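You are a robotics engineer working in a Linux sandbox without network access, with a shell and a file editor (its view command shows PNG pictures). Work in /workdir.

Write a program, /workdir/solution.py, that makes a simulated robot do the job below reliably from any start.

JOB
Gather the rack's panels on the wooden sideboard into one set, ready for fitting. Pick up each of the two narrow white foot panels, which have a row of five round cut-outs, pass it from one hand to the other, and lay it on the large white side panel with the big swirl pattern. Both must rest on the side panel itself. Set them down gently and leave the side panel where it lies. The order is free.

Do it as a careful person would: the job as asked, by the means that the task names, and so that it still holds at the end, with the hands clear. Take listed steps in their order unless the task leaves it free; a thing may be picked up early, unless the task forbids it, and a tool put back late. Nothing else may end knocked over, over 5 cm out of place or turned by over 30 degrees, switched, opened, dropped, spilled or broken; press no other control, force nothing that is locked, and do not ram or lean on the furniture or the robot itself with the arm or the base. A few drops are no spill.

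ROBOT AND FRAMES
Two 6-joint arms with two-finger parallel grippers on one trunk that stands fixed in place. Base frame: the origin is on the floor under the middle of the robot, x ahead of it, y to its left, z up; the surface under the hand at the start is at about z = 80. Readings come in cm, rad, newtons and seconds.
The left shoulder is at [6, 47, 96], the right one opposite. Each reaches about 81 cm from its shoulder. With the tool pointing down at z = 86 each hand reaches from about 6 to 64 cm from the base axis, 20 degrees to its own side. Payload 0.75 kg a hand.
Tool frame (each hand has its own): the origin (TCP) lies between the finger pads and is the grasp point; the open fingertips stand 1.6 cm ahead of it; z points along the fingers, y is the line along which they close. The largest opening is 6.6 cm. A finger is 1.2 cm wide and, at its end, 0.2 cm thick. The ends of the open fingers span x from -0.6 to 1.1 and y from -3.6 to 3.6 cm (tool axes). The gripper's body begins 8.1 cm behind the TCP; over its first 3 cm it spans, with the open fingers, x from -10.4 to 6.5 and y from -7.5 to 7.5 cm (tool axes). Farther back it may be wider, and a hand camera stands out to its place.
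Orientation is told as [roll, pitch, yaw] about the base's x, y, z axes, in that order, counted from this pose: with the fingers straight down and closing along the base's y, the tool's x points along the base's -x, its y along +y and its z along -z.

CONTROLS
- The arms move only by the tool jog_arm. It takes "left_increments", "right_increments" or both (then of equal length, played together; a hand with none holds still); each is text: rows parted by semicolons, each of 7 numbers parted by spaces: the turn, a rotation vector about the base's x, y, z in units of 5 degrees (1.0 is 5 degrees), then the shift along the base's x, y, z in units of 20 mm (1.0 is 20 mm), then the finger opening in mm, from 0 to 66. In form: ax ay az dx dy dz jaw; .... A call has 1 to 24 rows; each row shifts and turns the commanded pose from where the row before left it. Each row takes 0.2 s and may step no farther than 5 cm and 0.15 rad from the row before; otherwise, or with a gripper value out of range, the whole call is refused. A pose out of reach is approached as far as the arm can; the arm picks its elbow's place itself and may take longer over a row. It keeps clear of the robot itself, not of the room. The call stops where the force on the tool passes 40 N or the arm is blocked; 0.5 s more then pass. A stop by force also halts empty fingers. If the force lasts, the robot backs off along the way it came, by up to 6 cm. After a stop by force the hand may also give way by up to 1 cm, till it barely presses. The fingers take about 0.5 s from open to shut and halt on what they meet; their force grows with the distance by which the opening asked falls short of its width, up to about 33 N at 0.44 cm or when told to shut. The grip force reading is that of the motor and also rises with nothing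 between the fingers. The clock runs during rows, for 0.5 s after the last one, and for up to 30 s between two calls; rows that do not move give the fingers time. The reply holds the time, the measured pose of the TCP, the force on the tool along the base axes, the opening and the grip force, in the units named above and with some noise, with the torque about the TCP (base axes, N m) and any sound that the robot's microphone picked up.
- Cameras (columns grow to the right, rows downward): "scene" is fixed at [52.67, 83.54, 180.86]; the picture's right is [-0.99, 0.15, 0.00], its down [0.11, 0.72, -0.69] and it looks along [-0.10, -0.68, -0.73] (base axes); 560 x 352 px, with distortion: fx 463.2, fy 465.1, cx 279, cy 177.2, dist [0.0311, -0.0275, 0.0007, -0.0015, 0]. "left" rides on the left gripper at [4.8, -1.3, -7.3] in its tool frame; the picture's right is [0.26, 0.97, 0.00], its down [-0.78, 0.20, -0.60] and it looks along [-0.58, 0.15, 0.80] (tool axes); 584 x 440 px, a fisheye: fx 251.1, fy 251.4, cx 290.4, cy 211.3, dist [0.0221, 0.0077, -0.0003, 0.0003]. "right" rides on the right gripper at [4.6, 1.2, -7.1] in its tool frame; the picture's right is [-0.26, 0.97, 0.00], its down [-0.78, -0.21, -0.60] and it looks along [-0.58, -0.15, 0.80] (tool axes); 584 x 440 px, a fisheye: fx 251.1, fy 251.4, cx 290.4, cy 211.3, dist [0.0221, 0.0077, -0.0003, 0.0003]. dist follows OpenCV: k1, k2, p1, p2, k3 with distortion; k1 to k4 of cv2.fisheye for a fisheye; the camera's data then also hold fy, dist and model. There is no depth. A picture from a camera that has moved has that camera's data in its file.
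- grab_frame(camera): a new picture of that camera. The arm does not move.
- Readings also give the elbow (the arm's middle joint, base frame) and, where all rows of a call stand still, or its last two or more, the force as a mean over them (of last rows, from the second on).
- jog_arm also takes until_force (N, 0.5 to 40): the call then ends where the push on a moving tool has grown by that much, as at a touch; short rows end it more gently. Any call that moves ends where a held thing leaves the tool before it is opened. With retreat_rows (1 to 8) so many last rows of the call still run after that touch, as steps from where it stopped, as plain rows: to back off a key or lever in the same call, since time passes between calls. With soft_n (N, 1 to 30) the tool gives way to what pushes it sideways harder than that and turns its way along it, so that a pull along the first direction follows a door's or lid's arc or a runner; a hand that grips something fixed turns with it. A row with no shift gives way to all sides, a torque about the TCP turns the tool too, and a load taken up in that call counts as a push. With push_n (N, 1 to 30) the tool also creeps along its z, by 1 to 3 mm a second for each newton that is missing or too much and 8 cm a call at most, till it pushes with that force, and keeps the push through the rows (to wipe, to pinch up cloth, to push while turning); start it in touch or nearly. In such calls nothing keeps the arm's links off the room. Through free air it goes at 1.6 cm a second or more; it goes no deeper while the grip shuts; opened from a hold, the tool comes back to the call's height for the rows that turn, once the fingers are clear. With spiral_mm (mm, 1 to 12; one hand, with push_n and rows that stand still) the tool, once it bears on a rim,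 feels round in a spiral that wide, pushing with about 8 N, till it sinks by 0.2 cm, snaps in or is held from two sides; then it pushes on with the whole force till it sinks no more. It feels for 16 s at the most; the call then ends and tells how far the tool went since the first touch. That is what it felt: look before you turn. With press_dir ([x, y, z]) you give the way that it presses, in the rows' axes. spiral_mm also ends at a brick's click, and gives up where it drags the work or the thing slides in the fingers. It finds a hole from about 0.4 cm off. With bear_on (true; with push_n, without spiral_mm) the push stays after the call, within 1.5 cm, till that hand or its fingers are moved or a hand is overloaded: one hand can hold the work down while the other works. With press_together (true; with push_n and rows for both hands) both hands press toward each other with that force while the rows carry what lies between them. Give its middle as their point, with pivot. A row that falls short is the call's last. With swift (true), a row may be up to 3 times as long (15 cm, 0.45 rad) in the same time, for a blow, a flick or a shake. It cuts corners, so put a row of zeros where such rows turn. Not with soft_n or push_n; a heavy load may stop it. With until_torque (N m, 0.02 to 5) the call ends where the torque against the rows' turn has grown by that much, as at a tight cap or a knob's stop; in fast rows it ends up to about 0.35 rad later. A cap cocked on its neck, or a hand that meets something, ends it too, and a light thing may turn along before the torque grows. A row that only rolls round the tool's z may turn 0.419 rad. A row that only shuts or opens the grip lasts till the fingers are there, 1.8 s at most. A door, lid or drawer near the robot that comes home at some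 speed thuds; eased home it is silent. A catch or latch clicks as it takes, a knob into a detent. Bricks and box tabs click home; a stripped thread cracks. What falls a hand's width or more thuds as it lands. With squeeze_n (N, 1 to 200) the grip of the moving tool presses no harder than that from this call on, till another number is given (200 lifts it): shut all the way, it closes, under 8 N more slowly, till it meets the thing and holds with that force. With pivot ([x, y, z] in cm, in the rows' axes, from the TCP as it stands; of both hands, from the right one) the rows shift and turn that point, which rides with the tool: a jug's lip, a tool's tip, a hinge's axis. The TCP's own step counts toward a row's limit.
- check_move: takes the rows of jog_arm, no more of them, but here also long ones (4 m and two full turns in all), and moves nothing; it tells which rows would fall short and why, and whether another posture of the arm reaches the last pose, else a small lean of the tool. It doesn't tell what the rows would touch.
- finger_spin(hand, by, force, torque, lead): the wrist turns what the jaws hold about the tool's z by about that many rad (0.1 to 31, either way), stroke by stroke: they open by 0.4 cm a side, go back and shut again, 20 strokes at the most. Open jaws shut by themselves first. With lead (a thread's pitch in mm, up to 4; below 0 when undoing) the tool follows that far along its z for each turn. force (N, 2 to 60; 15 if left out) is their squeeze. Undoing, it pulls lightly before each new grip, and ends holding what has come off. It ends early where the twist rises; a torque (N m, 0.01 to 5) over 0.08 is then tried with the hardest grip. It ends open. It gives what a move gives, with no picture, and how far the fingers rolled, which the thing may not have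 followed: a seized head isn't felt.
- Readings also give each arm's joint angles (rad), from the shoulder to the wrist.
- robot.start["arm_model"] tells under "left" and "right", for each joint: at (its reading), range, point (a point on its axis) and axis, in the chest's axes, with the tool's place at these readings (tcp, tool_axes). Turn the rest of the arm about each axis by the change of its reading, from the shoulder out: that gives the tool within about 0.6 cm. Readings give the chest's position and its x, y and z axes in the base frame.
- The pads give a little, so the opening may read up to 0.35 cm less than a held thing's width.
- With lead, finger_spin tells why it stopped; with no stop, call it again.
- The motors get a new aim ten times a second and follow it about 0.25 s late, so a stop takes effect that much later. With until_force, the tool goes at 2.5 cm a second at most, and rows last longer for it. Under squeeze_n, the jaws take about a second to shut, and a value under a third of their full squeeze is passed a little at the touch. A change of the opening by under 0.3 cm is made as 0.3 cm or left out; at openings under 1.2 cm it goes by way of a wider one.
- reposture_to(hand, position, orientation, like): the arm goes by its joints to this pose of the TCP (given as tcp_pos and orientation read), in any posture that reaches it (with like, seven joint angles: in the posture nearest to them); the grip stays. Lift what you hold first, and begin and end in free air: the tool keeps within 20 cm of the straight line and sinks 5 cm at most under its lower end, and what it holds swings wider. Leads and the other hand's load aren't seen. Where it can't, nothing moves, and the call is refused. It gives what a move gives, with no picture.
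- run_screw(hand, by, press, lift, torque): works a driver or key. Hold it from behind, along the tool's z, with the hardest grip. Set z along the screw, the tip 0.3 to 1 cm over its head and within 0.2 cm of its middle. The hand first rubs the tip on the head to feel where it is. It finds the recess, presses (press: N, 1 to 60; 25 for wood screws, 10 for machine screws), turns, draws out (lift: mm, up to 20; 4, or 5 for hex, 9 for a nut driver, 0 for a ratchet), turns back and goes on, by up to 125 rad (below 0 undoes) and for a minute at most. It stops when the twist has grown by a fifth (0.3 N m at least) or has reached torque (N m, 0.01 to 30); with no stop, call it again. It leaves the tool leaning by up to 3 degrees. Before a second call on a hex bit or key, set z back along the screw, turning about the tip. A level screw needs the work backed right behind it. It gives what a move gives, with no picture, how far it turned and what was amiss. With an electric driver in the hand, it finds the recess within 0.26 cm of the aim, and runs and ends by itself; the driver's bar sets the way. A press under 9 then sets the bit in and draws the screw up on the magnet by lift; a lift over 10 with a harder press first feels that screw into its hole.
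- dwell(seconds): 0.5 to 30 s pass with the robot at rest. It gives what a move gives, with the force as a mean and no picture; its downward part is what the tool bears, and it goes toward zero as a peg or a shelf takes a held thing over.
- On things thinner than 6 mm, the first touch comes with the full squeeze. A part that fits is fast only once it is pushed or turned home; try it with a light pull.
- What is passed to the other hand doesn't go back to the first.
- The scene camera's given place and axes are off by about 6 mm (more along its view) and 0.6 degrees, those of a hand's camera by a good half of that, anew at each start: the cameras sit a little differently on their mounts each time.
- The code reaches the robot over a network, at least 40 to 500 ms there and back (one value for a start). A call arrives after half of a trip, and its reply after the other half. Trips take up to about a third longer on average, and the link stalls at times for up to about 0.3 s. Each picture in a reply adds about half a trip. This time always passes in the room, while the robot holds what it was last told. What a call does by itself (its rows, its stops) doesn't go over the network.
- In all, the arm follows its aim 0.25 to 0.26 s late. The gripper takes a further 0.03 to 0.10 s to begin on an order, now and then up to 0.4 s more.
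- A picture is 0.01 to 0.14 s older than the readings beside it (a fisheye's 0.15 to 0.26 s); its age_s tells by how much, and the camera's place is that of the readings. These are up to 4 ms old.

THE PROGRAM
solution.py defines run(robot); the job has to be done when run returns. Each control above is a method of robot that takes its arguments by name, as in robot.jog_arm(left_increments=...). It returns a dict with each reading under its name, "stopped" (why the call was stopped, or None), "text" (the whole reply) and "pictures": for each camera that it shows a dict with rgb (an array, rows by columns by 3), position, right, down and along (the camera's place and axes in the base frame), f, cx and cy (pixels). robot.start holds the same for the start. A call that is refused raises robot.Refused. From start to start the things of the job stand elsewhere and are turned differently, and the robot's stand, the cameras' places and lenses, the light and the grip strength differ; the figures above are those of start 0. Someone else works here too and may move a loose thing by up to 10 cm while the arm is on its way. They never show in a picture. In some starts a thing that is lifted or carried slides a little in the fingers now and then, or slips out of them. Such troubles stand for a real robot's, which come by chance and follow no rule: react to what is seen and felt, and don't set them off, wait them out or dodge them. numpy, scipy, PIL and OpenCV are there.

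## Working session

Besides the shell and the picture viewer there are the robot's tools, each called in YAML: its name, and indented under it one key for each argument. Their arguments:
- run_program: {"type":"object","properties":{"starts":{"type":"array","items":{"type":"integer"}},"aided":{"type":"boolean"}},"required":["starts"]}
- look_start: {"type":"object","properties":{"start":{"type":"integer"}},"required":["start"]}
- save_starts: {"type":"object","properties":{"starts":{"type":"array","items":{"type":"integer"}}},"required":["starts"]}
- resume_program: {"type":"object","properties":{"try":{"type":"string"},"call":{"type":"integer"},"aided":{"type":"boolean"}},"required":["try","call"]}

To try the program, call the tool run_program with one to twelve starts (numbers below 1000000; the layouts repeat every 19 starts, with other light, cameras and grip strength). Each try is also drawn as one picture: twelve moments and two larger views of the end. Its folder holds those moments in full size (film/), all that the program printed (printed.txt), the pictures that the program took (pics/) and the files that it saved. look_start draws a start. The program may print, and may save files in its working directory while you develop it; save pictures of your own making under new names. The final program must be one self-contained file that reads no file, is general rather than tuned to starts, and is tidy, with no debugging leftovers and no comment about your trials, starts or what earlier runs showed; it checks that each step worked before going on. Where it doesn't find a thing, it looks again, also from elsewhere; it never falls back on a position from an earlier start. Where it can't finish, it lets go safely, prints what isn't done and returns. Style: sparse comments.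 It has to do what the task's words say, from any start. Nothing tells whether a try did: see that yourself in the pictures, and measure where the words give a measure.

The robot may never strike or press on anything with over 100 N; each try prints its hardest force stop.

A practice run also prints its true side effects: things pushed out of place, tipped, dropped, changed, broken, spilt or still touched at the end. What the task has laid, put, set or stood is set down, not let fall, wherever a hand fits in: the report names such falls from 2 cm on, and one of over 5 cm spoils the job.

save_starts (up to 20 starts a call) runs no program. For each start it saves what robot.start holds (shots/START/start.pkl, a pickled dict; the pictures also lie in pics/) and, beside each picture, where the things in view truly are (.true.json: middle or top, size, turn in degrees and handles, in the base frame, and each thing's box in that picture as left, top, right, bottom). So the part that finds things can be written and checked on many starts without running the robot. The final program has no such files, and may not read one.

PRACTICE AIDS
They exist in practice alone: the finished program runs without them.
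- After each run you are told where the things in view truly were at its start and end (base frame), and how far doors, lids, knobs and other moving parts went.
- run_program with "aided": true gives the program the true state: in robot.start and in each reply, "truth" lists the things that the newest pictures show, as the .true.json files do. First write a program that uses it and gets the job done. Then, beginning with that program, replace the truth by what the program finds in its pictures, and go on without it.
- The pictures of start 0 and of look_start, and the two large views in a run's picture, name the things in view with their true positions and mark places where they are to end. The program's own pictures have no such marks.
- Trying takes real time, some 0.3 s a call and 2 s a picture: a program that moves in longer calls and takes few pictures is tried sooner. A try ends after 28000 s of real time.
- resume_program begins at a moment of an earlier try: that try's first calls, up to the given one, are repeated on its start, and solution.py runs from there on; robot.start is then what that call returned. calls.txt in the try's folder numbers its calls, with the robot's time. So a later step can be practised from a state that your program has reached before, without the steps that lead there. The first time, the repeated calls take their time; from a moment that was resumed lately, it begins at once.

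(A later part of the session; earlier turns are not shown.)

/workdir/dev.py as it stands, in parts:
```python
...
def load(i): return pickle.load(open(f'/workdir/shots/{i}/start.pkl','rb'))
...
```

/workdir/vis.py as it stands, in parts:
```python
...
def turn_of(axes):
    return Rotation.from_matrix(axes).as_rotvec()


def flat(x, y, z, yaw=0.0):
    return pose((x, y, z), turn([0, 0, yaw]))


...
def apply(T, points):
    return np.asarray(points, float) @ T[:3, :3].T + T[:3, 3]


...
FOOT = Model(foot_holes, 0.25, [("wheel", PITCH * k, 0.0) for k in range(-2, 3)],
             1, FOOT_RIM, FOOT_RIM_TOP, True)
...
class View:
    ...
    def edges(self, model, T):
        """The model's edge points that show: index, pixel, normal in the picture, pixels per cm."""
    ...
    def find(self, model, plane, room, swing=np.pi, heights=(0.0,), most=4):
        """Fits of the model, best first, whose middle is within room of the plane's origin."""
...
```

```bash
cd /workdir && cat mot.py && cat solution.py && cat dev.py && cat tmp/t1.py
```

```text
import numpy as np
from scipy.spatial.transform import Rotation as Rot
R0=np.diag([-1.,1,-1])
def mk(p,R):
    T=np.eye(4);T[:3,:3]=R;T[:3,3]=p;return T
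def rpy(r,p,y): return Rot.from_euler('xyz',[r,p,y]).as_matrix()@R0
def rv(R): return Rot.from_matrix(R).as_rotvec()
def ex(v): return Rot.from_rotvec(v).as_matrix()
inv=np.linalg.inv
J=[0,1,3,4,5,6]
class Kin:
    def __init__(s,st,h):
        m=st['arm_model'][h]
        s.at=np.array(m['at'])[J]; s.ax=np.array(m['axis'])[J]; s.ax/=np.linalg.norm(s.ax,axis=1,keepdims=True)
        c=np.array(st['chest position']); s.pt=np.array(m['point'])[J]+c
        s.T=mk(np.array(m['tcp'])+c,Rot.from_matrix(np.array(m['tool_axes']).T).as_matrix()); s.rng=np.array(m['range'])[J]
    def fk(s,q,jac=False):
        T=np.eye(4);A=[];P=[]
        for a,p,R in zip(s.ax,s.pt,ex(s.ax*(q-s.at)[:,None])):
            A.append(T[:3,:3]@a);P.append(T[:3,:3]@p+T[:3,3]);T=T@mk(p-R@p,R)
        T=T@s.T
        if jac: return T,np.vstack([np.cross(A,T[:3,3]-np.array(P)).T,np.array(A).T])
        return T
    def ik(s,T,q):
        q=q.copy()
        for _ in range(40):
            F,Jm=s.fk(q,True); e=np.r_[T[:3,3]-F[:3,3],rv(T[:3,:3]@F[:3,:3].T)]
            if np.abs(e).max()<1e-5: break
            d=np.linalg.solve(Jm,e); q+=d*min(1,0.3/np.abs(d).max())
        return q
class Arm:
    def __init__(s,robot,h):
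        s.r=robot;s.h=h;s.k=Kin(robot.start,h);s.read(robot.start);s.cmd=s.T.copy();s.jaw=66;s.log=[]
    def read(s,r):
        s.last=r;s.T=mk(r[s.h+'_tcp_pos'],rpy(*r[s.h+'_orientation']));s.q=np.array(r[s.h+'_joint angles'])[J];s.w=r[s.h+'_width']
    def go(s,T,jaw=None,v=3,w=0.12,hold=0,**kw):
        if jaw is not None: s.jaw=jaw
        dv=rv(T[:3,:3]@s.cmd[:3,:3].T);dp=T[:3,3]-s.cmd[:3,3]
        n=int(max(1,np.ceil(np.linalg.norm(dp)/v),np.ceil(np.linalg.norm(dv)/w)))
        row=' '.join('%.5f'%x for x in [*(np.degrees(dv)/5/n),*(dp/2/n),s.jaw])
        rows=[row]*n+['0 0 0 0 0 0 %g'%s.jaw]*hold
        q0=s.q.copy()
        while rows:
            r=s.r.jog_arm(**{s.h+'_increments':';'.join(rows[:24])},**kw);rows=rows[24:]
        s.cmd=T.copy();s.read(r)
        if r["stopped"]: s.cmd=s.T.copy()
        qc=s.k.ik(T,s.q);qm=s.k.ik(s.T,s.q)
        s.log.append((qc,qm,s.q.copy()))
        print(s.h[0],'t',r['t'],'cmd',T[:3,3].round(2),'err',(s.T[:3,3]-T[:3,3]).round(2),'dq',((s.q-q0)*1000).round().astype(int),'lag',((qc-qm)*1000).round().astype(int),'F',r[s.h+'_ft_force'],'w',s.w,r[s.h+'_gripper_force'],r['stopped'])
        return r
    def fine(s,T,n=3,tol=0.12):
        for _ in range(n):
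            e=T[:3,3]-s.T[:3,3]
            if np.linalg.norm(e)<tol: break
            s.go(mk(s.cmd[:3,3]+e,T[:3,:3]@s.T[:3,:3].T@s.cmd[:3,:3]),hold=1)
import sys; sys.path.insert(0,'/workdir')
import pickle
from mot import *
import fitdev as fd
def run(robot):
    np.set_printoptions(suppress=True,linewidth=200)
    L=Arm(robot,'left');R=Arm(robot,'right');d=np.radians;log=[]
    def pic(a):
        a.read(robot.dwell(seconds=0.5)); r=robot.grab_frame(camera=a.h); p=r['pictures'][a.h]; p['tool']=a.T.copy(); p['w']=a.w; p['hand']=a.h; log.append(p)
        print('PIC',len(log)-1,[(t['centre'],t['yaw'],t['tilt']) for t in r['truth'] if 'foot' in t['name']])
        return p
    def scene():
        log.append(robot.grab_frame(camera='scene')['pictures']['scene'])
    par=[6.0,2.535,1.52,1.04,0.44]
    def G(T,h,s): return T@mk([-9,s*3.65,h],rpy(0,d(-20),0))@mk([0,0,-2.3],np.eye(3))
    def up(a,z,**k): a.go(mk(a.cmd[:3,3]+[0,0,z],a.cmd[:3,:3]),**k)
    T=fd.flat(48.5,29.6,79.4,-1.3)
    R.go(mk([34,-28,102],rpy(0,d(-10),d(45))));pic(R)
    L.go(G(T,16,1));pic(L)
    L.go(G(T,9,1)); T,_,e=fd.fit(pic(L),T,par);print(T[:3,3],e)
    L.go(G(T,4,1),jaw=30); L.fine(G(T,4,1),1); T2,_,e=fd.fit(pic(L),T,par);print(T2[:3,3],e)
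    if e<0.6: T=T2
    L.go(mk(L.cmd[:3,3]+G(T,0.6,1)[:3,3]-L.T[:3,3],L.cmd[:3,:3]),v=1); L.fine(G(T,0.3,1),2); pic(L)
    print('h',(inv(T)@L.T@[0.3,0,2.3,1]).round(2))
    L.go(L.cmd,jaw=0,hold=4); pic(L)
    up(L,11,v=1.5); pic(L)
    H=fd.flat(41,0,88.5,-90)
    L.go(G(H,0.5,1),v=1.5,w=0.08); L.fine(G(H,0.5,1),1); pic(L)
    H2=H@fd.flat(0,0,0,180)
    R.go(G(H2@fd.flat(-5,0,0,0),14,-1));pic(R)
    R.go(G(H2,9,-1));pic(R);scene()
    R.go(G(H2,5,-1),jaw=40);pic(R);pic(L)
    R.go(G(H2,3.5,-1),jaw=30);pic(R);scene()
    pickle.dump((log,L.log,R.log),open('log.pkl','wb'))
import pickle, json, numpy as np, cv2
def load(i): return pickle.load(open(f'/workdir/shots/{i}/start.pkl','rb'))
def truth(i):
    out={}
    for c in ['scene','left','right']:
        for t in json.load(open(f'/workdir/shots/{i}/pics/000_{c}.true.json'))['things']:
            out[(t['name'],tuple(t['centre']))]=t
    return list(out.values())
def camR(p): return np.array([p['right'],p['down'],p['along']],float)
def proj_c(p,X):
    d=np.array(p['dist'],float)
    if p['model']=='fisheye':
        r=np.hypot(X[...,0],X[...,1])+1e-9
        th=np.arctan2(r,X[...,2]); t2=th*th
        s=th*(1+t2*(d[0]+t2*(d[1]+t2*(d[2]+t2*d[3]))))/r
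        u,v=X[...,0]*s,X[...,1]*s
    else:
        x,y=X[...,0]/X[...,2],X[...,1]/X[...,2]; r2=x*x+y*y
        k=1+r2*(d[0]+r2*(d[1]+r2*d[4]))
        u=x*k+2*d[2]*x*y+d[3]*(r2+2*x*x); v=y*k+d[2]*(r2+2*y*y)+2*d[3]*x*y
    return np.stack([p['f']*u+p['cx'],p['fy']*v+p['cy']],-1)
def proj(p,P): return proj_c(p,(np.asarray(P,float)-p['position'])@camR(p).T)
def rays_c(p,uv):
    uv=np.asarray(uv,float).reshape(-1,1,2)
    K=np.array([[p['f'],0,p['cx']],[0,p['fy'],p['cy']],[0,0,1]])
    if p['model']=='fisheye':
        x=(uv[:,0,0]-p['cx'])/p['f']; y=(uv[:,0,1]-p['cy'])/p['fy']; r=np.hypot(x,y)+1e-12
        th=r.copy(); d=p['dist']
        for _ in range(10):
            t2=th*th; th=r/(1+t2*(d[0]+t2*(d[1]+t2*(d[2]+t2*d[3]))))
        return np.stack([np.sin(th)*x/r,np.sin(th)*y/r,np.cos(th)],-1)
    n=cv2.undistortPoints(uv,K,np.array(p['dist'],float))[:,0]
    v=np.c_[n,np.ones(len(n))]; return v/np.linalg.norm(v,axis=1,keepdims=True)
def rays(p,uv): return rays_c(p,uv)@camR(p)
def onz(p,uv,z):
    r=rays(p,uv); return np.array(p['position'])+r*((z-p['position'][2])/r[:,2])[:,None]
def rect(p,x0,x1,y0,y1,z,res):
    xs=np.arange(x1,x0,-res); ys=np.arange(y1,y0,-res)
    Y,X=np.meshgrid(ys,xs)
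    uv=proj(p,np.stack([X,Y,0*X+z],-1)).astype(np.float32)
    return cv2.remap(p['rgb'],uv[...,0],uv[...,1],cv2.INTER_CUBIC)
def tri(obs):
    A=np.zeros((3,3));b=np.zeros(3)
    for o,r in obs:
        M=np.eye(3)-np.outer(r,r);A+=M;b+=M@o
    return np.linalg.solve(A,b)
import sys,time; sys.path.insert(0,'/workdir')
from vis import *
import dev
np.set_printoptions(suppress=True,precision=1,linewidth=200)
print(len(FOOT.points),len(SIDE.points))
for i in map(int,sys.argv[1:]):
    d=dev.load(i); tr=dev.truth(i)
    for c in ['scene','left','right']:
        t0=time.time(); v=View(d['pictures'][c]); out=[]
        y0={'scene':0,'left':25,'right':-20}[c]
        for m,name in ((FOOT,'foot'),(SIDE,'side')):
            ts=[t for t in tr if name+' panel' in t['name']]
            fits=v.find(m,flat(50,y0,80.25),(22,60 if c=='scene' else 35),heights=(0,) if c=='scene' else (-1.5,1.5))
            seen=[]
            for f in fits:
                t=min(ts,key=lambda t:norm(f.T[:2,3]-t['centre'][:2])); e=f.T[:3,3]-[*t['centre'][:2],80.25]
                ye=(np.degrees(yaw_of(f.T))-t['yaw']+(90 if m is FOOT else 0)+90)%180-90
                if any(gap(f.T,s)<2 for s in seen): continue
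                seen.append(f.T)
                if f.score>0 and (len(seen)<=(3 if m is FOOT else 2)): out.append('%s%s[%d q%.2f n%d %s y%.0f t%.0f]'%(name[0],'' if norm(e)<4 and abs(ye)<8 else '!!',f.score,f.quality,f.count,e,ye,np.degrees(tilt_of(f.T))))
        print(i,c[0],'%.1fs n%.1f'%(time.time()-t0,v.noise),' '.join(out))
```

```bash
cd /workdir && cat tmp/fs.py && cat tmp/fing.py && ls runs/004_start0 runs/004_start0/* | head -80 && cat runs/004_start0/printed.txt | head -80; python3 -c "
import pickle
d=pickle.load(open('shots/0/start.pkl','rb'))
print(d.keys()); print(d['arm_model']); print({k:v for k,v in d['pictures']['left'].items() if k!='rgb'})"
```

```text
import sys; sys.path.insert(0,'/workdir')
from fitdev import *
log=pickle.load(open('runs/002_start0/log.pkl','rb'))
P=[list(r['pictures'].values())[0] for r in log]
Ts=pickle.load(open('tmp/Ts.pkl','rb'))
T=Ts[7]@flat(-0.05,-25.2,0.1,0)
th,r=np.meshgrid(np.radians(np.arange(0,360,0.25)),np.arange(0,10,0.025))
uv=proj(P[7],ap(T,np.stack([r*np.cos(th),r*np.sin(th),0*r],-1))).astype(np.float32)
cv2.imwrite('tmp/a.png',cv2.remap(P[7]['rgb'],uv[...,0],uv[...,1],cv2.INTER_CUBIC)[:,:,::-1])
def sd(u,v,q):
    R,r1,r0,th0,c,c2,w,cx,cy,ey,ea,eb=q
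    r=np.hypot(u,v)+1e-6; a=np.arctan2(v,u)
    ph=(a-th0-c*r-c2*r*r+np.pi/16)%(np.pi/8)-np.pi/16
    arm=abs(ph)*r/np.hypot(1,r*(c+2*c2*r))-w/2
    d=np.minimum(np.minimum(R-r,np.maximum(r-r1,r0-r)),arm)
    def small(a,b,sa,sb):
        rr=np.hypot(a/sa,b/sb)
        return np.minimum(np.minimum(2.535-rr,np.maximum(rr-1.52,1.04-rr)),np.minimum(abs(a),abs(b))-0.22)
    return np.maximum(d,np.maximum(small(abs(u)-cx,v-cy,1,1),small(abs(u)-cx,v-ey,ea,eb)))
U,V=np.meshgrid(np.arange(-10,10,0.12),np.arange(-13.4,13.4,0.12));U=U.ravel();V=V.ravel()
def run(i,T,q,free,scales=(0.4,0.2,0.1)):
    p=P[i];g=p['rgb'].min(2).astype(float);mx=p['rgb'].max(2)
    X=np.c_[U,V,0*U];uv=proj(p,ap(T,X))
    ok=(uv[:,0]>2)&(uv[:,1]>2)&(uv[:,0]<580)&(uv[:,1]<436)
    ok&=map_coordinates(cv2.dilate(((mx<75)&(mx-g<18)).astype(np.uint8),np.ones((9,9))),uv.T[::-1],order=0)==0
    z=np.r_[np.zeros(6),q]
    for s in scales:
        gs=gaussian_filter(g,(s-0.09)*8)
        def res(y):
            zz=z.copy();zz[free]=y
            t=np.tanh(sd(U[ok],V[ok],zz[6:])/s);a=map_coordinates(gs,proj(p,ap(pose(zz,T),X[ok])).T[::-1],order=1,mode='nearest')
            return (a-a.mean())/a.std()+(t-t.mean())/t.std()
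        r=least_squares(res,z[free],x_scale=np.r_[[.02]*3,[.2]*3,.1,.1,.1,.02,.005,.0005,.05,.1,.1,.1,.02,.02][free],max_nfev=30);z[free]=r.x
    return pose(z,T),z[6:],np.sqrt(np.mean(r.fun**2))
q=np.array([8.95,6.35,5.6,0,-0.08,0,0.6,6.95,10.6,-10.6,1.2,0.82])
g=P[7]['rgb'].min(2).astype(float);a=map_coordinates(g,proj(P[7],ap(T,np.c_[U,V,0*U])).T[::-1],order=1)
best=max((np.corrcoef(-np.tanh(sd(U,V,np.r_[q[:3],t,c,q[5:]])/0.2),a)[0,1],t,c) for t in np.arange(0,0.39,0.03) for c in np.arange(-0.2,0.2,0.01));print(best)
q[3:5]=best[1:]
T,q,e=run(7,T,q,[0,1,2,3,4,5,6,7,8,9,10,11,12,13,15,16,17]);print(q.round(4),e,ap(np.linalg.inv(Ts[7]),T[:3,3]))
rel=np.linalg.inv(Ts[7])@T;out={}
for i in [0,7,8,9]:
    Ti,qq,e=run(i,Ts[i]@rel,q,[0,1,2,3,4,5,6,7,8,9,10,11,12,13,15,16,17]);print(i,qq.round(3),round(e,2),ap(np.linalg.inv(Ts[i]),Ti[:3,3]).round(2))
    out[i]=Ti
for i in [13,15]:
    out[i],qq,e=run(i,flat(48,4.5,80,0),q,[0,1,2,3,4,5],(0.8,0.4,0.2,0.1));print(i,e,out[i][:3,3])
for i,Ti in out.items():
    c=ap(np.linalg.inv(Ti),P[i]['position']);u=np.arange(-17,17,0.005)
    Uu,Vv=np.meshgrid(u,np.arange(4,6,0.1) if i<12 else np.arange(-6,-4,0.1))
    uv=proj(P[i],ap(Ti,np.stack([Uu,Vv,0*Uu],-1))).astype(np.float32)
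    im=cv2.remap(P[i]['rgb'],uv[...,0],uv[...,1],cv2.INTER_CUBIC).mean(0)
    d=np.gradient(gaussian_filter(im[:,2],8))*200
    print(i,c.round(2),[(round(float(u[k]),2),int(d[k])) for k in range(1,len(u)-1) if abs(u[k])>9.6 and abs(d[k])>60 and abs(d[k])>=np.abs(d[max(0,k-15):k+15]).max()])
import sys; sys.path.insert(0,'/workdir')
from fitdev import *
log,_=pickle.load(open('runs/003_start0/log.pkl','rb'))
bias=np.array([-0.17,-0.1,0.72])
def pts(q,w,s):
    N=np.array([q[0],0,1.6]);F=np.array([q[1],0,1.6+q[6]])
    t=np.linspace(0.15,1,14)[:,None]
    L=[N+[0,q[7],0]+t*[q[2],q[3],-2.0],F+t*[q[4],q[5],-2.5],N+np.linspace(.25,.75,5)[:,None]*(F-N)]
    return [l*[1,s,1]+[0,s*w/2,0] for l in L]
q=np.array([0.5,-0.5,0.45,1.1,-0.5,0,0,0.05])
def uvs(z,i,s,k):
    p=log[i];return proj(p,ap(p['tool'],pts(z[:8],p['w'],s)[k]+z[8:]))
z=np.r_[q,bias]
for reach in (9,5,3,2):
    tg=[]
    for i in (0,1,2):
        g=gaussian_filter(log[i]['rgb'].max(2).astype(float),0.7)
        for s in(-1,1):
            for k in range(3):
                if i==2 and s==-1 and k>0: continue
                uv=uvs(z,i,s,k);d=uv[-1]-uv[0];n=np.array([d[1],-d[0]])/np.linalg.norm(d)
                o=np.arange(-reach,reach,0.1);pr=map_coordinates(np.minimum(g,115),(uv[:,None]+o[:,None]*n).transpose(2,0,1)[::-1],order=1)
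                tg.append((i,s,k,n,uv+o[np.abs(np.gradient(gaussian_filter(pr,(0,4)),axis=1)).argmax(1)][:,None]*n))
    def res(z): return np.r_[np.concatenate([(uvs(z,i,s,k)-t)@n for i,s,k,n,t in tg]),100*(z[0]+z[1]),100*z[6],2*z[7]]
    r=least_squares(res,z,loss='soft_l1',f_scale=0.5);z=r.x;print(z.round(3),np.median(abs(r.fun)))
runs/004_start0/calls.txt
runs/004_start0/film.png
runs/004_start0/log.pkl
runs/004_start0/printed.txt
runs/004_start0/solution.py

runs/004_start0:
calls.txt
film
film.png
log.pkl
pics
printed.txt
solution.py

runs/004_start0/film:
00_0s.png
01_7s.png
02_14s.png
03_20s.png
04_27s.png
05_34s.png
06_34s.png
07_40s.png
08_43s.png
09_49s.png
10_50s.png
11_51s.png

runs/004_start0/pics:
000_left.json
000_left.png
000_right.json
000_right.png
000_scene.json
000_scene.png
003_right.json
003_right.png
007_left.json
007_left.png
010_left.json
010_left.png
015_left.json
015_left.png
020_left.json
020_left.png
023_left.json
023_left.png
027_left.json
027_left.png
032_left.json
032_left.png
036_right.json
036_right.png
039_right.json
039_right.png
040_scene.json
040_scene.png
043_right.json
043_right.png
045_left.json
045_left.png
049_right.json
049_right.png
050_scene.json
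050_scene.png
r t 2.1 cmd [ 34. -28. 102.] err [ 0.16  0.09 -0.11] dq [ -356  -485   673    61  -342 -1149] lag [ 12 -22  21 -21 -25  13] F [11.8, 8.1, 5.1] w 6.59 0.1 None
PIC 0 [([48.0, 30.5, 81.4], 90.0, 0), ([53.8, -35.5, 81.5], 141.0, 0)]
l t 7.1 cmd [38.8  33.47 97.56] err [-0.33  0.09  0.16] dq [1232 -208  576 -205 -696 1317] lag [-12   4   3  19 -25 -28] F [-9.2, 5.1, -1.2] w 6.59 0.0 None
PIC 1 [([48.0, 30.5, 81.4], 90.0, 0), ([53.8, -35.5, 81.5], 141.0, 0)]
l t 9.9 cmd [38.8  33.47 90.56] err [ 0.03 -0.23  0.6 ] dq [   0  108  127  -56 -241   74] lag [-17   6  16  23 -29 -25] F [0.2, -1.7, 6.8] w 6.59 0.1 None
PIC 2 [([48.0, 30.5, 81.4], 90.0, 0), ([53.8, -35.5, 81.5], 141.0, 0)]
[48.94013466 29.41853737 79.7010785 ] 0.28433702835289787
l t 13.9 cmd [39.2  33.32 85.78] err [-0.1  -0.15  0.63] dq [   0  110   65  -89 -175  102] lag [-16  16   5  25 -26 -35] F [1.7, -0.1, 8.4] w 3.01 0.1 None
l t 15.0 cmd [39.3  33.47 85.15] err [-0.07 -0.25  0.6 ] dq [ -9  17   5   5 -30 -15] lag [-22  15   3  45 -21 -54] F [0.3, -1.6, 6.8] w 3.01 0.1 None
PIC 3 [([48.0, 30.5, 81.4], 90.0, 0), ([53.8, -35.5, 81.5], 141.0, 0)]
[48.85689534 29.27061433 79.73556298] 0.32348548575652925
l t 18.9 cmd [39.25 33.47 81.84] err [-0.07 -0.18  0.7 ] dq [   0   89   28  -92 -106  103] lag [-18  20   1  39 -26 -49] F [2.1, -1.3, 6.9] w 3.01 0.0 None
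l t 20.0 cmd [39.24 33.4  81.41] err [-0.03 -0.15  0.79] dq [ -4   9   3  -2 -19   0] lag [-18  24  -1  50 -22 -57] F [-0.1, -1.9, 8.3] w 2.99 0.1 None
PIC 4 [([48.0, 30.4, 81.4], 90.0, 0), ([53.8, -35.5, 81.5], 141.0, 0)]
h [-9.23  3.67  0.28  1.  ]
l t 23.5 cmd [39.24 33.4  81.41] err [ 0.06 -0.13  0.86] dq [-2 -2  0  0 -2  2] lag [-15  25  -2  49 -18 -57] F [-1.6, -1.1, 10.9] w 0.21 32.7 None
PIC 5 [([48.1, 30.5, 81.4], 90.0, 0), ([53.8, -35.5, 81.5], 141.0, 0)]
l t 27.4 cmd [39.24 33.4  92.41] err [-0.43  0.3  -0.83] dq [  -5 -228 -124  218  381 -255] lag [-11 -16  -9  33 -12 -34] F [2.3, -0.3, -10.5] w 0.21 33.5 None
PIC 6 [([47.6, 30.7, 90.5], 90.0, 1), ([53.8, -35.5, 81.5], 141.0, 0)]
l t 33.8 cmd [44.65  9.79 91.16] err [-0.09  0.38 -0.1 ] dq [  194   584  -827   531   310 -1610] lag [  1  14 -26   8  18  -4] F [-15.3, 11.5, -2.4] w 0.21 32.3 None
l t 34.9 cmd [44.74  9.4  91.26] err [-0.1   0.3  -0.13] dq [  2  16 -30  10  23  -6] lag [  2  11 -23   1  16   3] F [-14.2, 11.4, -2.3] w 0.21 33.1 None
PIC 7 [([41.8, 1.1, 90.5], 1.0, 1), ([53.8, -35.5, 81.5], 141.0, 0)]
r t 38.7 cmd [ 44.65 -14.79 104.66] err [-0.13 -0.44  0.15] dq [   9  521 -749  244  209 -765] lag [ 12  -7  17 -14 -39  -2] F [-17.2, -12.1, -8.1] w 6.59 0.0 None
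PIC 8 [([41.8, 1.0, 90.5], 1.0, 1), ([53.8, -35.5, 81.5], 141.0, 0)]
r t 41.5 cmd [44.65 -9.79 99.66] err [-0.21 -0.39 -0.01] dq [  83  113  -10   -5 -115   46] lag [ 11  -9  16 -19 -42  10] F [-16.7, -14.8, -5.0] w 6.59 0.0 None
PIC 9 [([41.8, 1.0, 90.5], 1.0, 1), ([53.8, -35.5, 81.5], 141.0, 0)]
r t 44.5 cmd [44.65 -9.79 95.66] err [ 0.19 -0.17  0.69] dq [   0   14   87    7 -113  -33] lag [ 12 -10  38 -16 -47   5] F [3.8, 2.1, 6.7] w 4.0 0.1 None
PIC 11 [([41.8, 1.0, 90.5], 1.0, 1), ([53.8, -35.5, 81.5], 141.0, 0)]
PIC 12 [([41.8, 1.0, 90.4], 1.0, 1), ([53.8, -35.5, 81.5], 141.0, 0)]
r t 48.6 cmd [44.65 -9.79 94.16] err [ 0.09 -0.1   0.74] dq [  4   5  37   0 -44  -9] lag [  9  -5  32 -13 -43   1] F [3.4, 2.9, 6.5] w 3.01 0.1 None
PIC 13 [([41.8, 1.0, 90.4], 1.0, 1), ([53.8, -35.5, 81.5], 141.0, 0)]
dict_keys(['stopped', 'text', 't', 'left_tcp_pos', 'left_orientation', 'left_ft_force', 'left_torque', 'left_width', 'left_gripper_force', 'left_joint angles', 'left_elbow', 'right_tcp_pos', 'right_orientation', 'right_ft_force', 'right_torque', 'right_width', 'right_gripper_force', 'right_joint angles', 'right_elbow', 'chest position', 'chest axes', 'pictures', 'arm_model'])
{'left': {'at': [-0.74526, 0.04276, 0.0, 1.5029, -0.00297, 1.6345, -0.74543], 'range': [[-3.05433, 3.05433], [-1.81514, 1.22173], [0.0, 0.0], [0.03491, 3.10669], [-3.05433, 3.05433], [-1.8326, 2.19911], [-3.05433, 3.05433]], 'point': [[6.0, 47.0, -4.8], [6.0, 47.0, 0.0], [6.0, 47.0, 0.0], [11.31, 51.9, 29.72], [26.01, 65.46, 30.22], [33.35, 72.24, 30.47], [33.03, 71.99, 20.0]], 'axis': [[0.0, 0.0, -1.0], [-0.6782, 0.7349, 0.0], [0.0, 0.0, 0.0], [-0.6782, 0.7349, 0.0], [-0.7346, -0.678, -0.0251], [-0.6783, 0.7348, 0.003], [0.0304, 0.024, 0.9992]], 'slides': [False, False, False, False, False, False, False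], 'tcp': [32.75, 71.76, 10.51], 'tool_axes': [[-0.9996, -0.0006, 0.0297], [-0.0013, 0.9997, -0.024], [-0.0296, -0.024, -0.9993]]}, 'right': {'at': [0.91769, 0.34104, 0.0, 1.20742, -0.00052, 1.60378, 0.91543], 'range': [[-3.05433, 3.05433], [-1.81514, 1.22173], [0.0, 0.0], [0.03491, 3.10669], [-3.05433, 3.05433], [-1.8326, 2.19911], [-3.05433, 3.05433]], 'point': [[6.0, -47.0, -4.81], [6.0, -47.0, 0.0], [6.0, -47.0, 0.0], [15.51, -34.58, 26.28], [27.66, -18.7, 26.73], [33.73, -10.76, 26.96], [33.67, -10.85, 16.48]], 'axis': [[0.0, 0.0, 1.0], [-0.7942, 0.6077, 0.0], [0.0, 0.0, 0.0], [-0.7942, 0.6077, 0.0], [0.6075, 0.794, 0.0225], [-0.7942, 0.6077, -0.0006], [-0.006, -0.0087, -0.9999]], 'slides': [False, False, False, False, False, False, False], 'tcp': [33.62, -10.93, 6.98], 'tool_axes': [[-1.0, -0.0014, 0.0052], [-0.0015, 1.0, -0.0087], [-0.0052, -0.0087, -0.9999]]}}
{'position': array([ 28.17,  70.61, 113.98]), 'right': array([-0.2574,  0.9662, -0.0168]), 'down': array([0.792 , 0.2209, 0.5691]), 'along': array([ 0.5535,  0.1332, -0.8221]), 'f': 251.1, 'cx': 290.4, 'cy': 211.3, 'fy': 251.4, 'dist': array([ 0.0221,  0.0077, -0.0003,  0.0003]), 'model': 'fisheye', 'age_s': 0.218}
```

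View /workdir/start0/pics/000_scene.png

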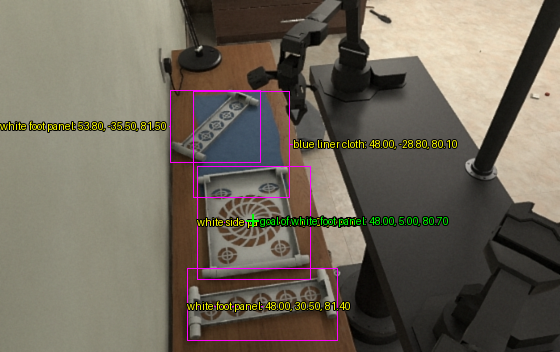

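View /workdir/tmp/m0.png

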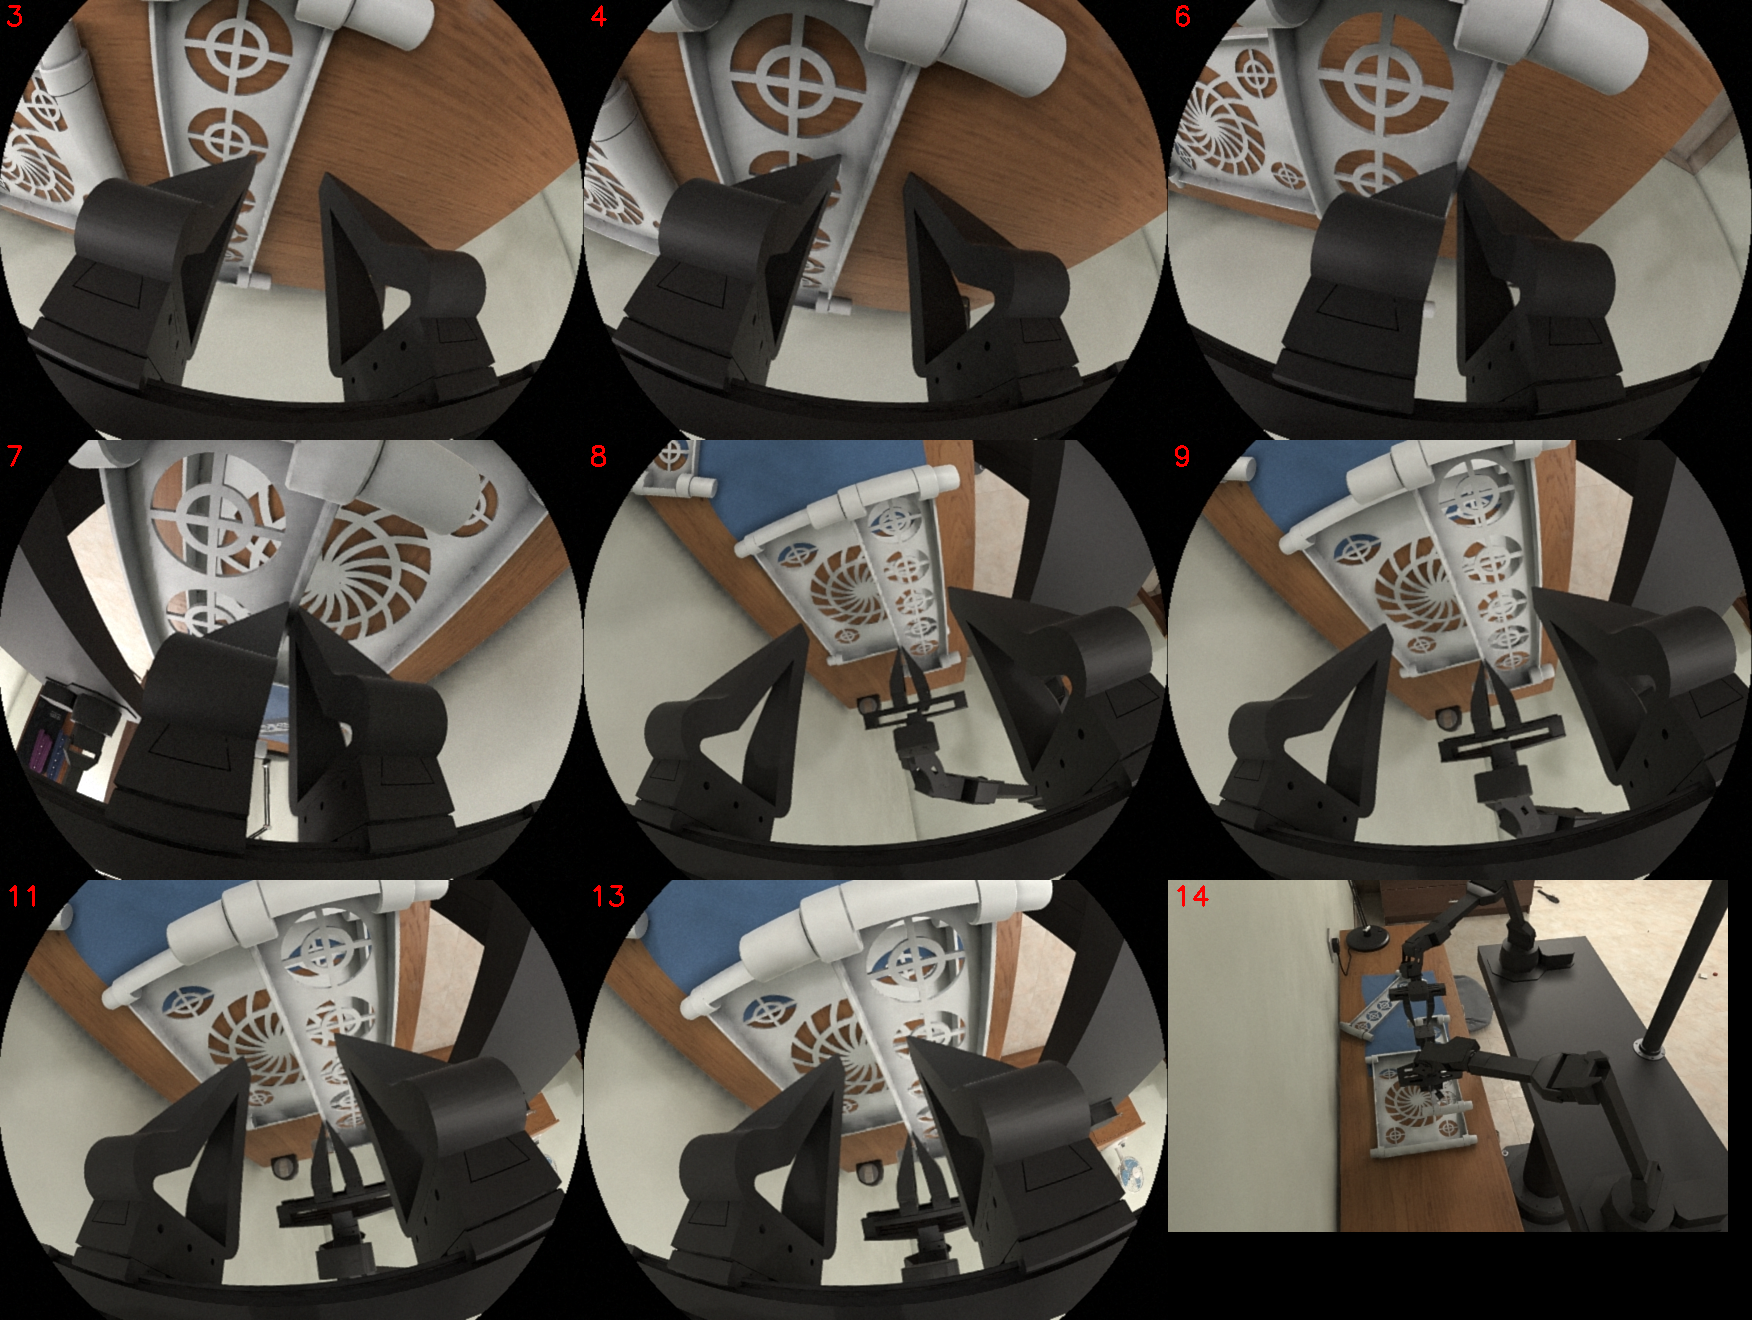

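```bash
cd /workdir && cat > tmp/t2.py <<'EOF'
import sys,time,pickle; sys.path.insert(0,'/workdir')
from vis import *
np.set_printoptions(suppress=True,precision=2,linewidth=200)
log=pickle.load(open('runs/004_start0/log.pkl','rb'))[0]
ims=[]
def draw(v,m,T,im,col=(0,255,0)):
    sh,uv,n,z=v.edges(m,T)
    for u in uv: cv2.circle(im,tuple(int(round(x*4)) for x in u),2,col,-1,shift=2)
for i,g in [(1,flat(48,30,80.25,0)),(2,flat(48,30,80.25,0)),(3,flat(48,30,80.25,0)),(4,flat(48,30,80.25,0)),(5,flat(48,30,80.25,0)),(6,flat(48,30,90,0)),(7,flat(41,0,88.5,-np.pi/2)),(8,flat(41,0,88.5,np.pi/2)),(9,flat(41,0,88.5,np.pi/2)),(11,flat(41,0,88.5,np.pi/2)),(12,flat(41,0,88.5,-np.pi/2)),(13,flat(41,0,88.5,np.pi/2))]:
    p=log[i]; t0=time.time(); v=View(p)
    fits=v.find(FOOT,g,(4,4),0.25,(-1.5,0,1.5))
    im=p['rgb'].copy()
    print(i,'%.1fs'%(time.time()-t0),'noise %.1f'%v.noise)
    for f in fits[:3]: print('    ',int(f.score),round(f.quality,2),f.count,f.T[:3,3],np.degrees(turn_of(f.T[:3,:3]@g[:3,:3].T)), 'tool in panel',apply(inv(f.T)@p['tool'],[0,0,1.6]))
    if fits: draw(v,FOOT,fits[0].T,im)
    cv2.putText(im,str(i),(5,25),0,0.8,(255,0,0),2); ims.append(im)
cv2.imwrite('tmp/a.png',np.vstack([np.hstack(ims[k:k+3]) for k in range(0,12,3)])[:,:,::-1])
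EOF
python3 tmp/t2.py
```

```text
1 0.3s noise 2.9
     667 0.85 1034 [49.05 29.61 79.69] [-0.07 -0.52 -1.4 ] tool in panel [-9.94  3.58 16.62]
     666 0.85 1034 [49.04 29.61 79.7 ] [-0.02 -0.48 -1.4 ] tool in panel [-9.94  3.6  16.59]
     666 0.84 1034 [49.03 29.61 79.72] [ 0.03 -0.43 -1.4 ] tool in panel [-9.95  3.61 16.56]
2 0.3s noise 2.9
     688 0.87 1027 [48.94 29.42 79.7 ] [-0.04 -0.52 -1.63] tool in panel [-9.55  3.55  9.96]
     687 0.87 1027 [48.94 29.42 79.71] [-0.01 -0.51 -1.63] tool in panel [-9.55  3.55  9.95]
     687 0.87 1027 [48.93 29.42 79.71] [ 0.01 -0.5  -1.63] tool in panel [-9.55  3.55  9.94]
3 0.3s noise 3.1
     400 0.9 569 [48.86 29.27 79.73] [-0.07 -0.4  -1.77] tool in panel [-9.17  3.66  4.56]
     400 0.9 569 [48.86 29.27 79.74] [-0.03 -0.4  -1.77] tool in panel [-9.17  3.67  4.55]
     17 0.24 455 [48.59 27.15 78.52] [ -0.49   5.36 -11.96] tool in panel [-10.36   4.02   4.85]
4 0.3s noise 2.9
     287 0.8 479 [48.84 29.15 79.71] [-0.06 -0.39 -1.82] tool in panel [-9.18  3.79  1.05]
     287 0.8 479 [48.84 29.15 79.71] [-0.08 -0.39 -1.82] tool in panel [-9.18  3.79  1.05]
     -48 0.11 524 [52.15 30.04 78.67] [ -0.71  -0.59 -10.58] tool in panel [-12.72   0.84   2.18]
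5 0.2s noise 2.8
     243 0.96 320 [48.94 29.2  79.7 ] [-0.11 -0.3  -1.83] tool in panel [-9.18  3.75  1.13]
     243 0.96 320 [48.94 29.2  79.7 ] [-0.13 -0.31 -1.84] tool in panel [-9.19  3.75  1.13]
     15 0.25 339 [49.34 27.6  79.35] [ -1.11  -1.61 -14.63] tool in panel [-10.54   3.05   1.79]
6 0.2s noise 2.9
     208 0.85 318 [48.41 29.67 88.87] [ 0.46  0.27 -1.95] tool in panel [-9.19  3.7   1.18]
     207 0.85 318 [48.4  29.67 88.88] [ 0.5   0.25 -1.93] tool in panel [-9.18  3.69  1.17]
     19 0.25 390 [48.15 27.59 88.05] [  0.45   3.95 -12.02] tool in panel [-9.99  4.11  1.39]
7 0.2s noise 3.4
     138 0.67 297 [40.88 -0.12 88.58] [-0.57 -0.01 -0.73] tool in panel [-9.28  3.64  1.15]
     16 0.24 394 [43.94  0.26 88.42] [ 0.41  0.13 13.84] tool in panel [-8.45  2.8   1.16]
     10 0.23 339 [38.45  0.18 88.64] [ -0.95   0.01 -12.47] tool in panel [-10.06   4.11   1.15]
8 0.3s noise 2.2
     376 0.55 1083 [41.36  1.73 87.63] [-2.37 -0.3   1.92] tool in panel [-17.    -2.73  14.96]
     371 0.54 1082 [41.37  1.69 87.68] [-2.46 -0.37  1.93] tool in panel [-16.98  -2.74  14.88]
     366 0.54 1082 [41.37  1.64 87.73] [-2.53 -0.45  1.95] tool in panel [-16.95  -2.75  14.81]
9 0.3s noise 2.6
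     410 0.59 1046 [41.38  1.72 87.83] [-2.59 -0.36  1.97] tool in panel [-11.87  -2.72   9.75]
     410 0.59 1046 [41.38  1.73 87.82] [-2.56 -0.29  1.96] tool in panel [-11.88  -2.71   9.78]
     410 0.59 1046 [41.38  1.71 87.85] [-2.61 -0.38  1.98] tool in panel [-11.86  -2.72   9.73]
11 0.3s noise 2.7
     271 0.58 715 [41.25  1.83 87.85] [-2.66 -0.35  2.11] tool in panel [-11.66  -3.14   6.35]
     271 0.58 715 [41.25  1.81 87.87] [-2.7  -0.54  2.13] tool in panel [-11.65  -3.16   6.32]
     -72 0.09 665 [42.    1.5  89.41] [ 4.2  -0.39 -1.39] tool in panel [-10.41  -3.07   6.11]
12 0.2s noise 3.2
     132 0.64 299 [40.89 -0.19 88.54] [-0.5   0.2  -0.87] tool in panel [-9.25  3.66  1.18]
     9 0.22 395 [43.89  0.17 88.41] [ 0.29  0.24 13.47] tool in panel [-8.43  2.84  1.19]
     -27 0.1 278 [45.21 -1.88 88.58] [-0.13  0.12 -9.78] tool in panel [-10.65  -2.37   1.07]
13 0.3s noise 2.8
     201 0.6 508 [41.19  1.83 87.83] [-2.62  0.18  2.34] tool in panel [-11.59  -2.97   4.89]
     197 0.59 511 [41.22  1.8  87.86] [-2.69  0.02  2.28] tool in panel [-11.56  -2.98   4.83]
     -88 0.02 507 [41.87  0.3  90.  ] [0.65 0.08 0.06] tool in panel [-9.65 -2.77  3.34]
```

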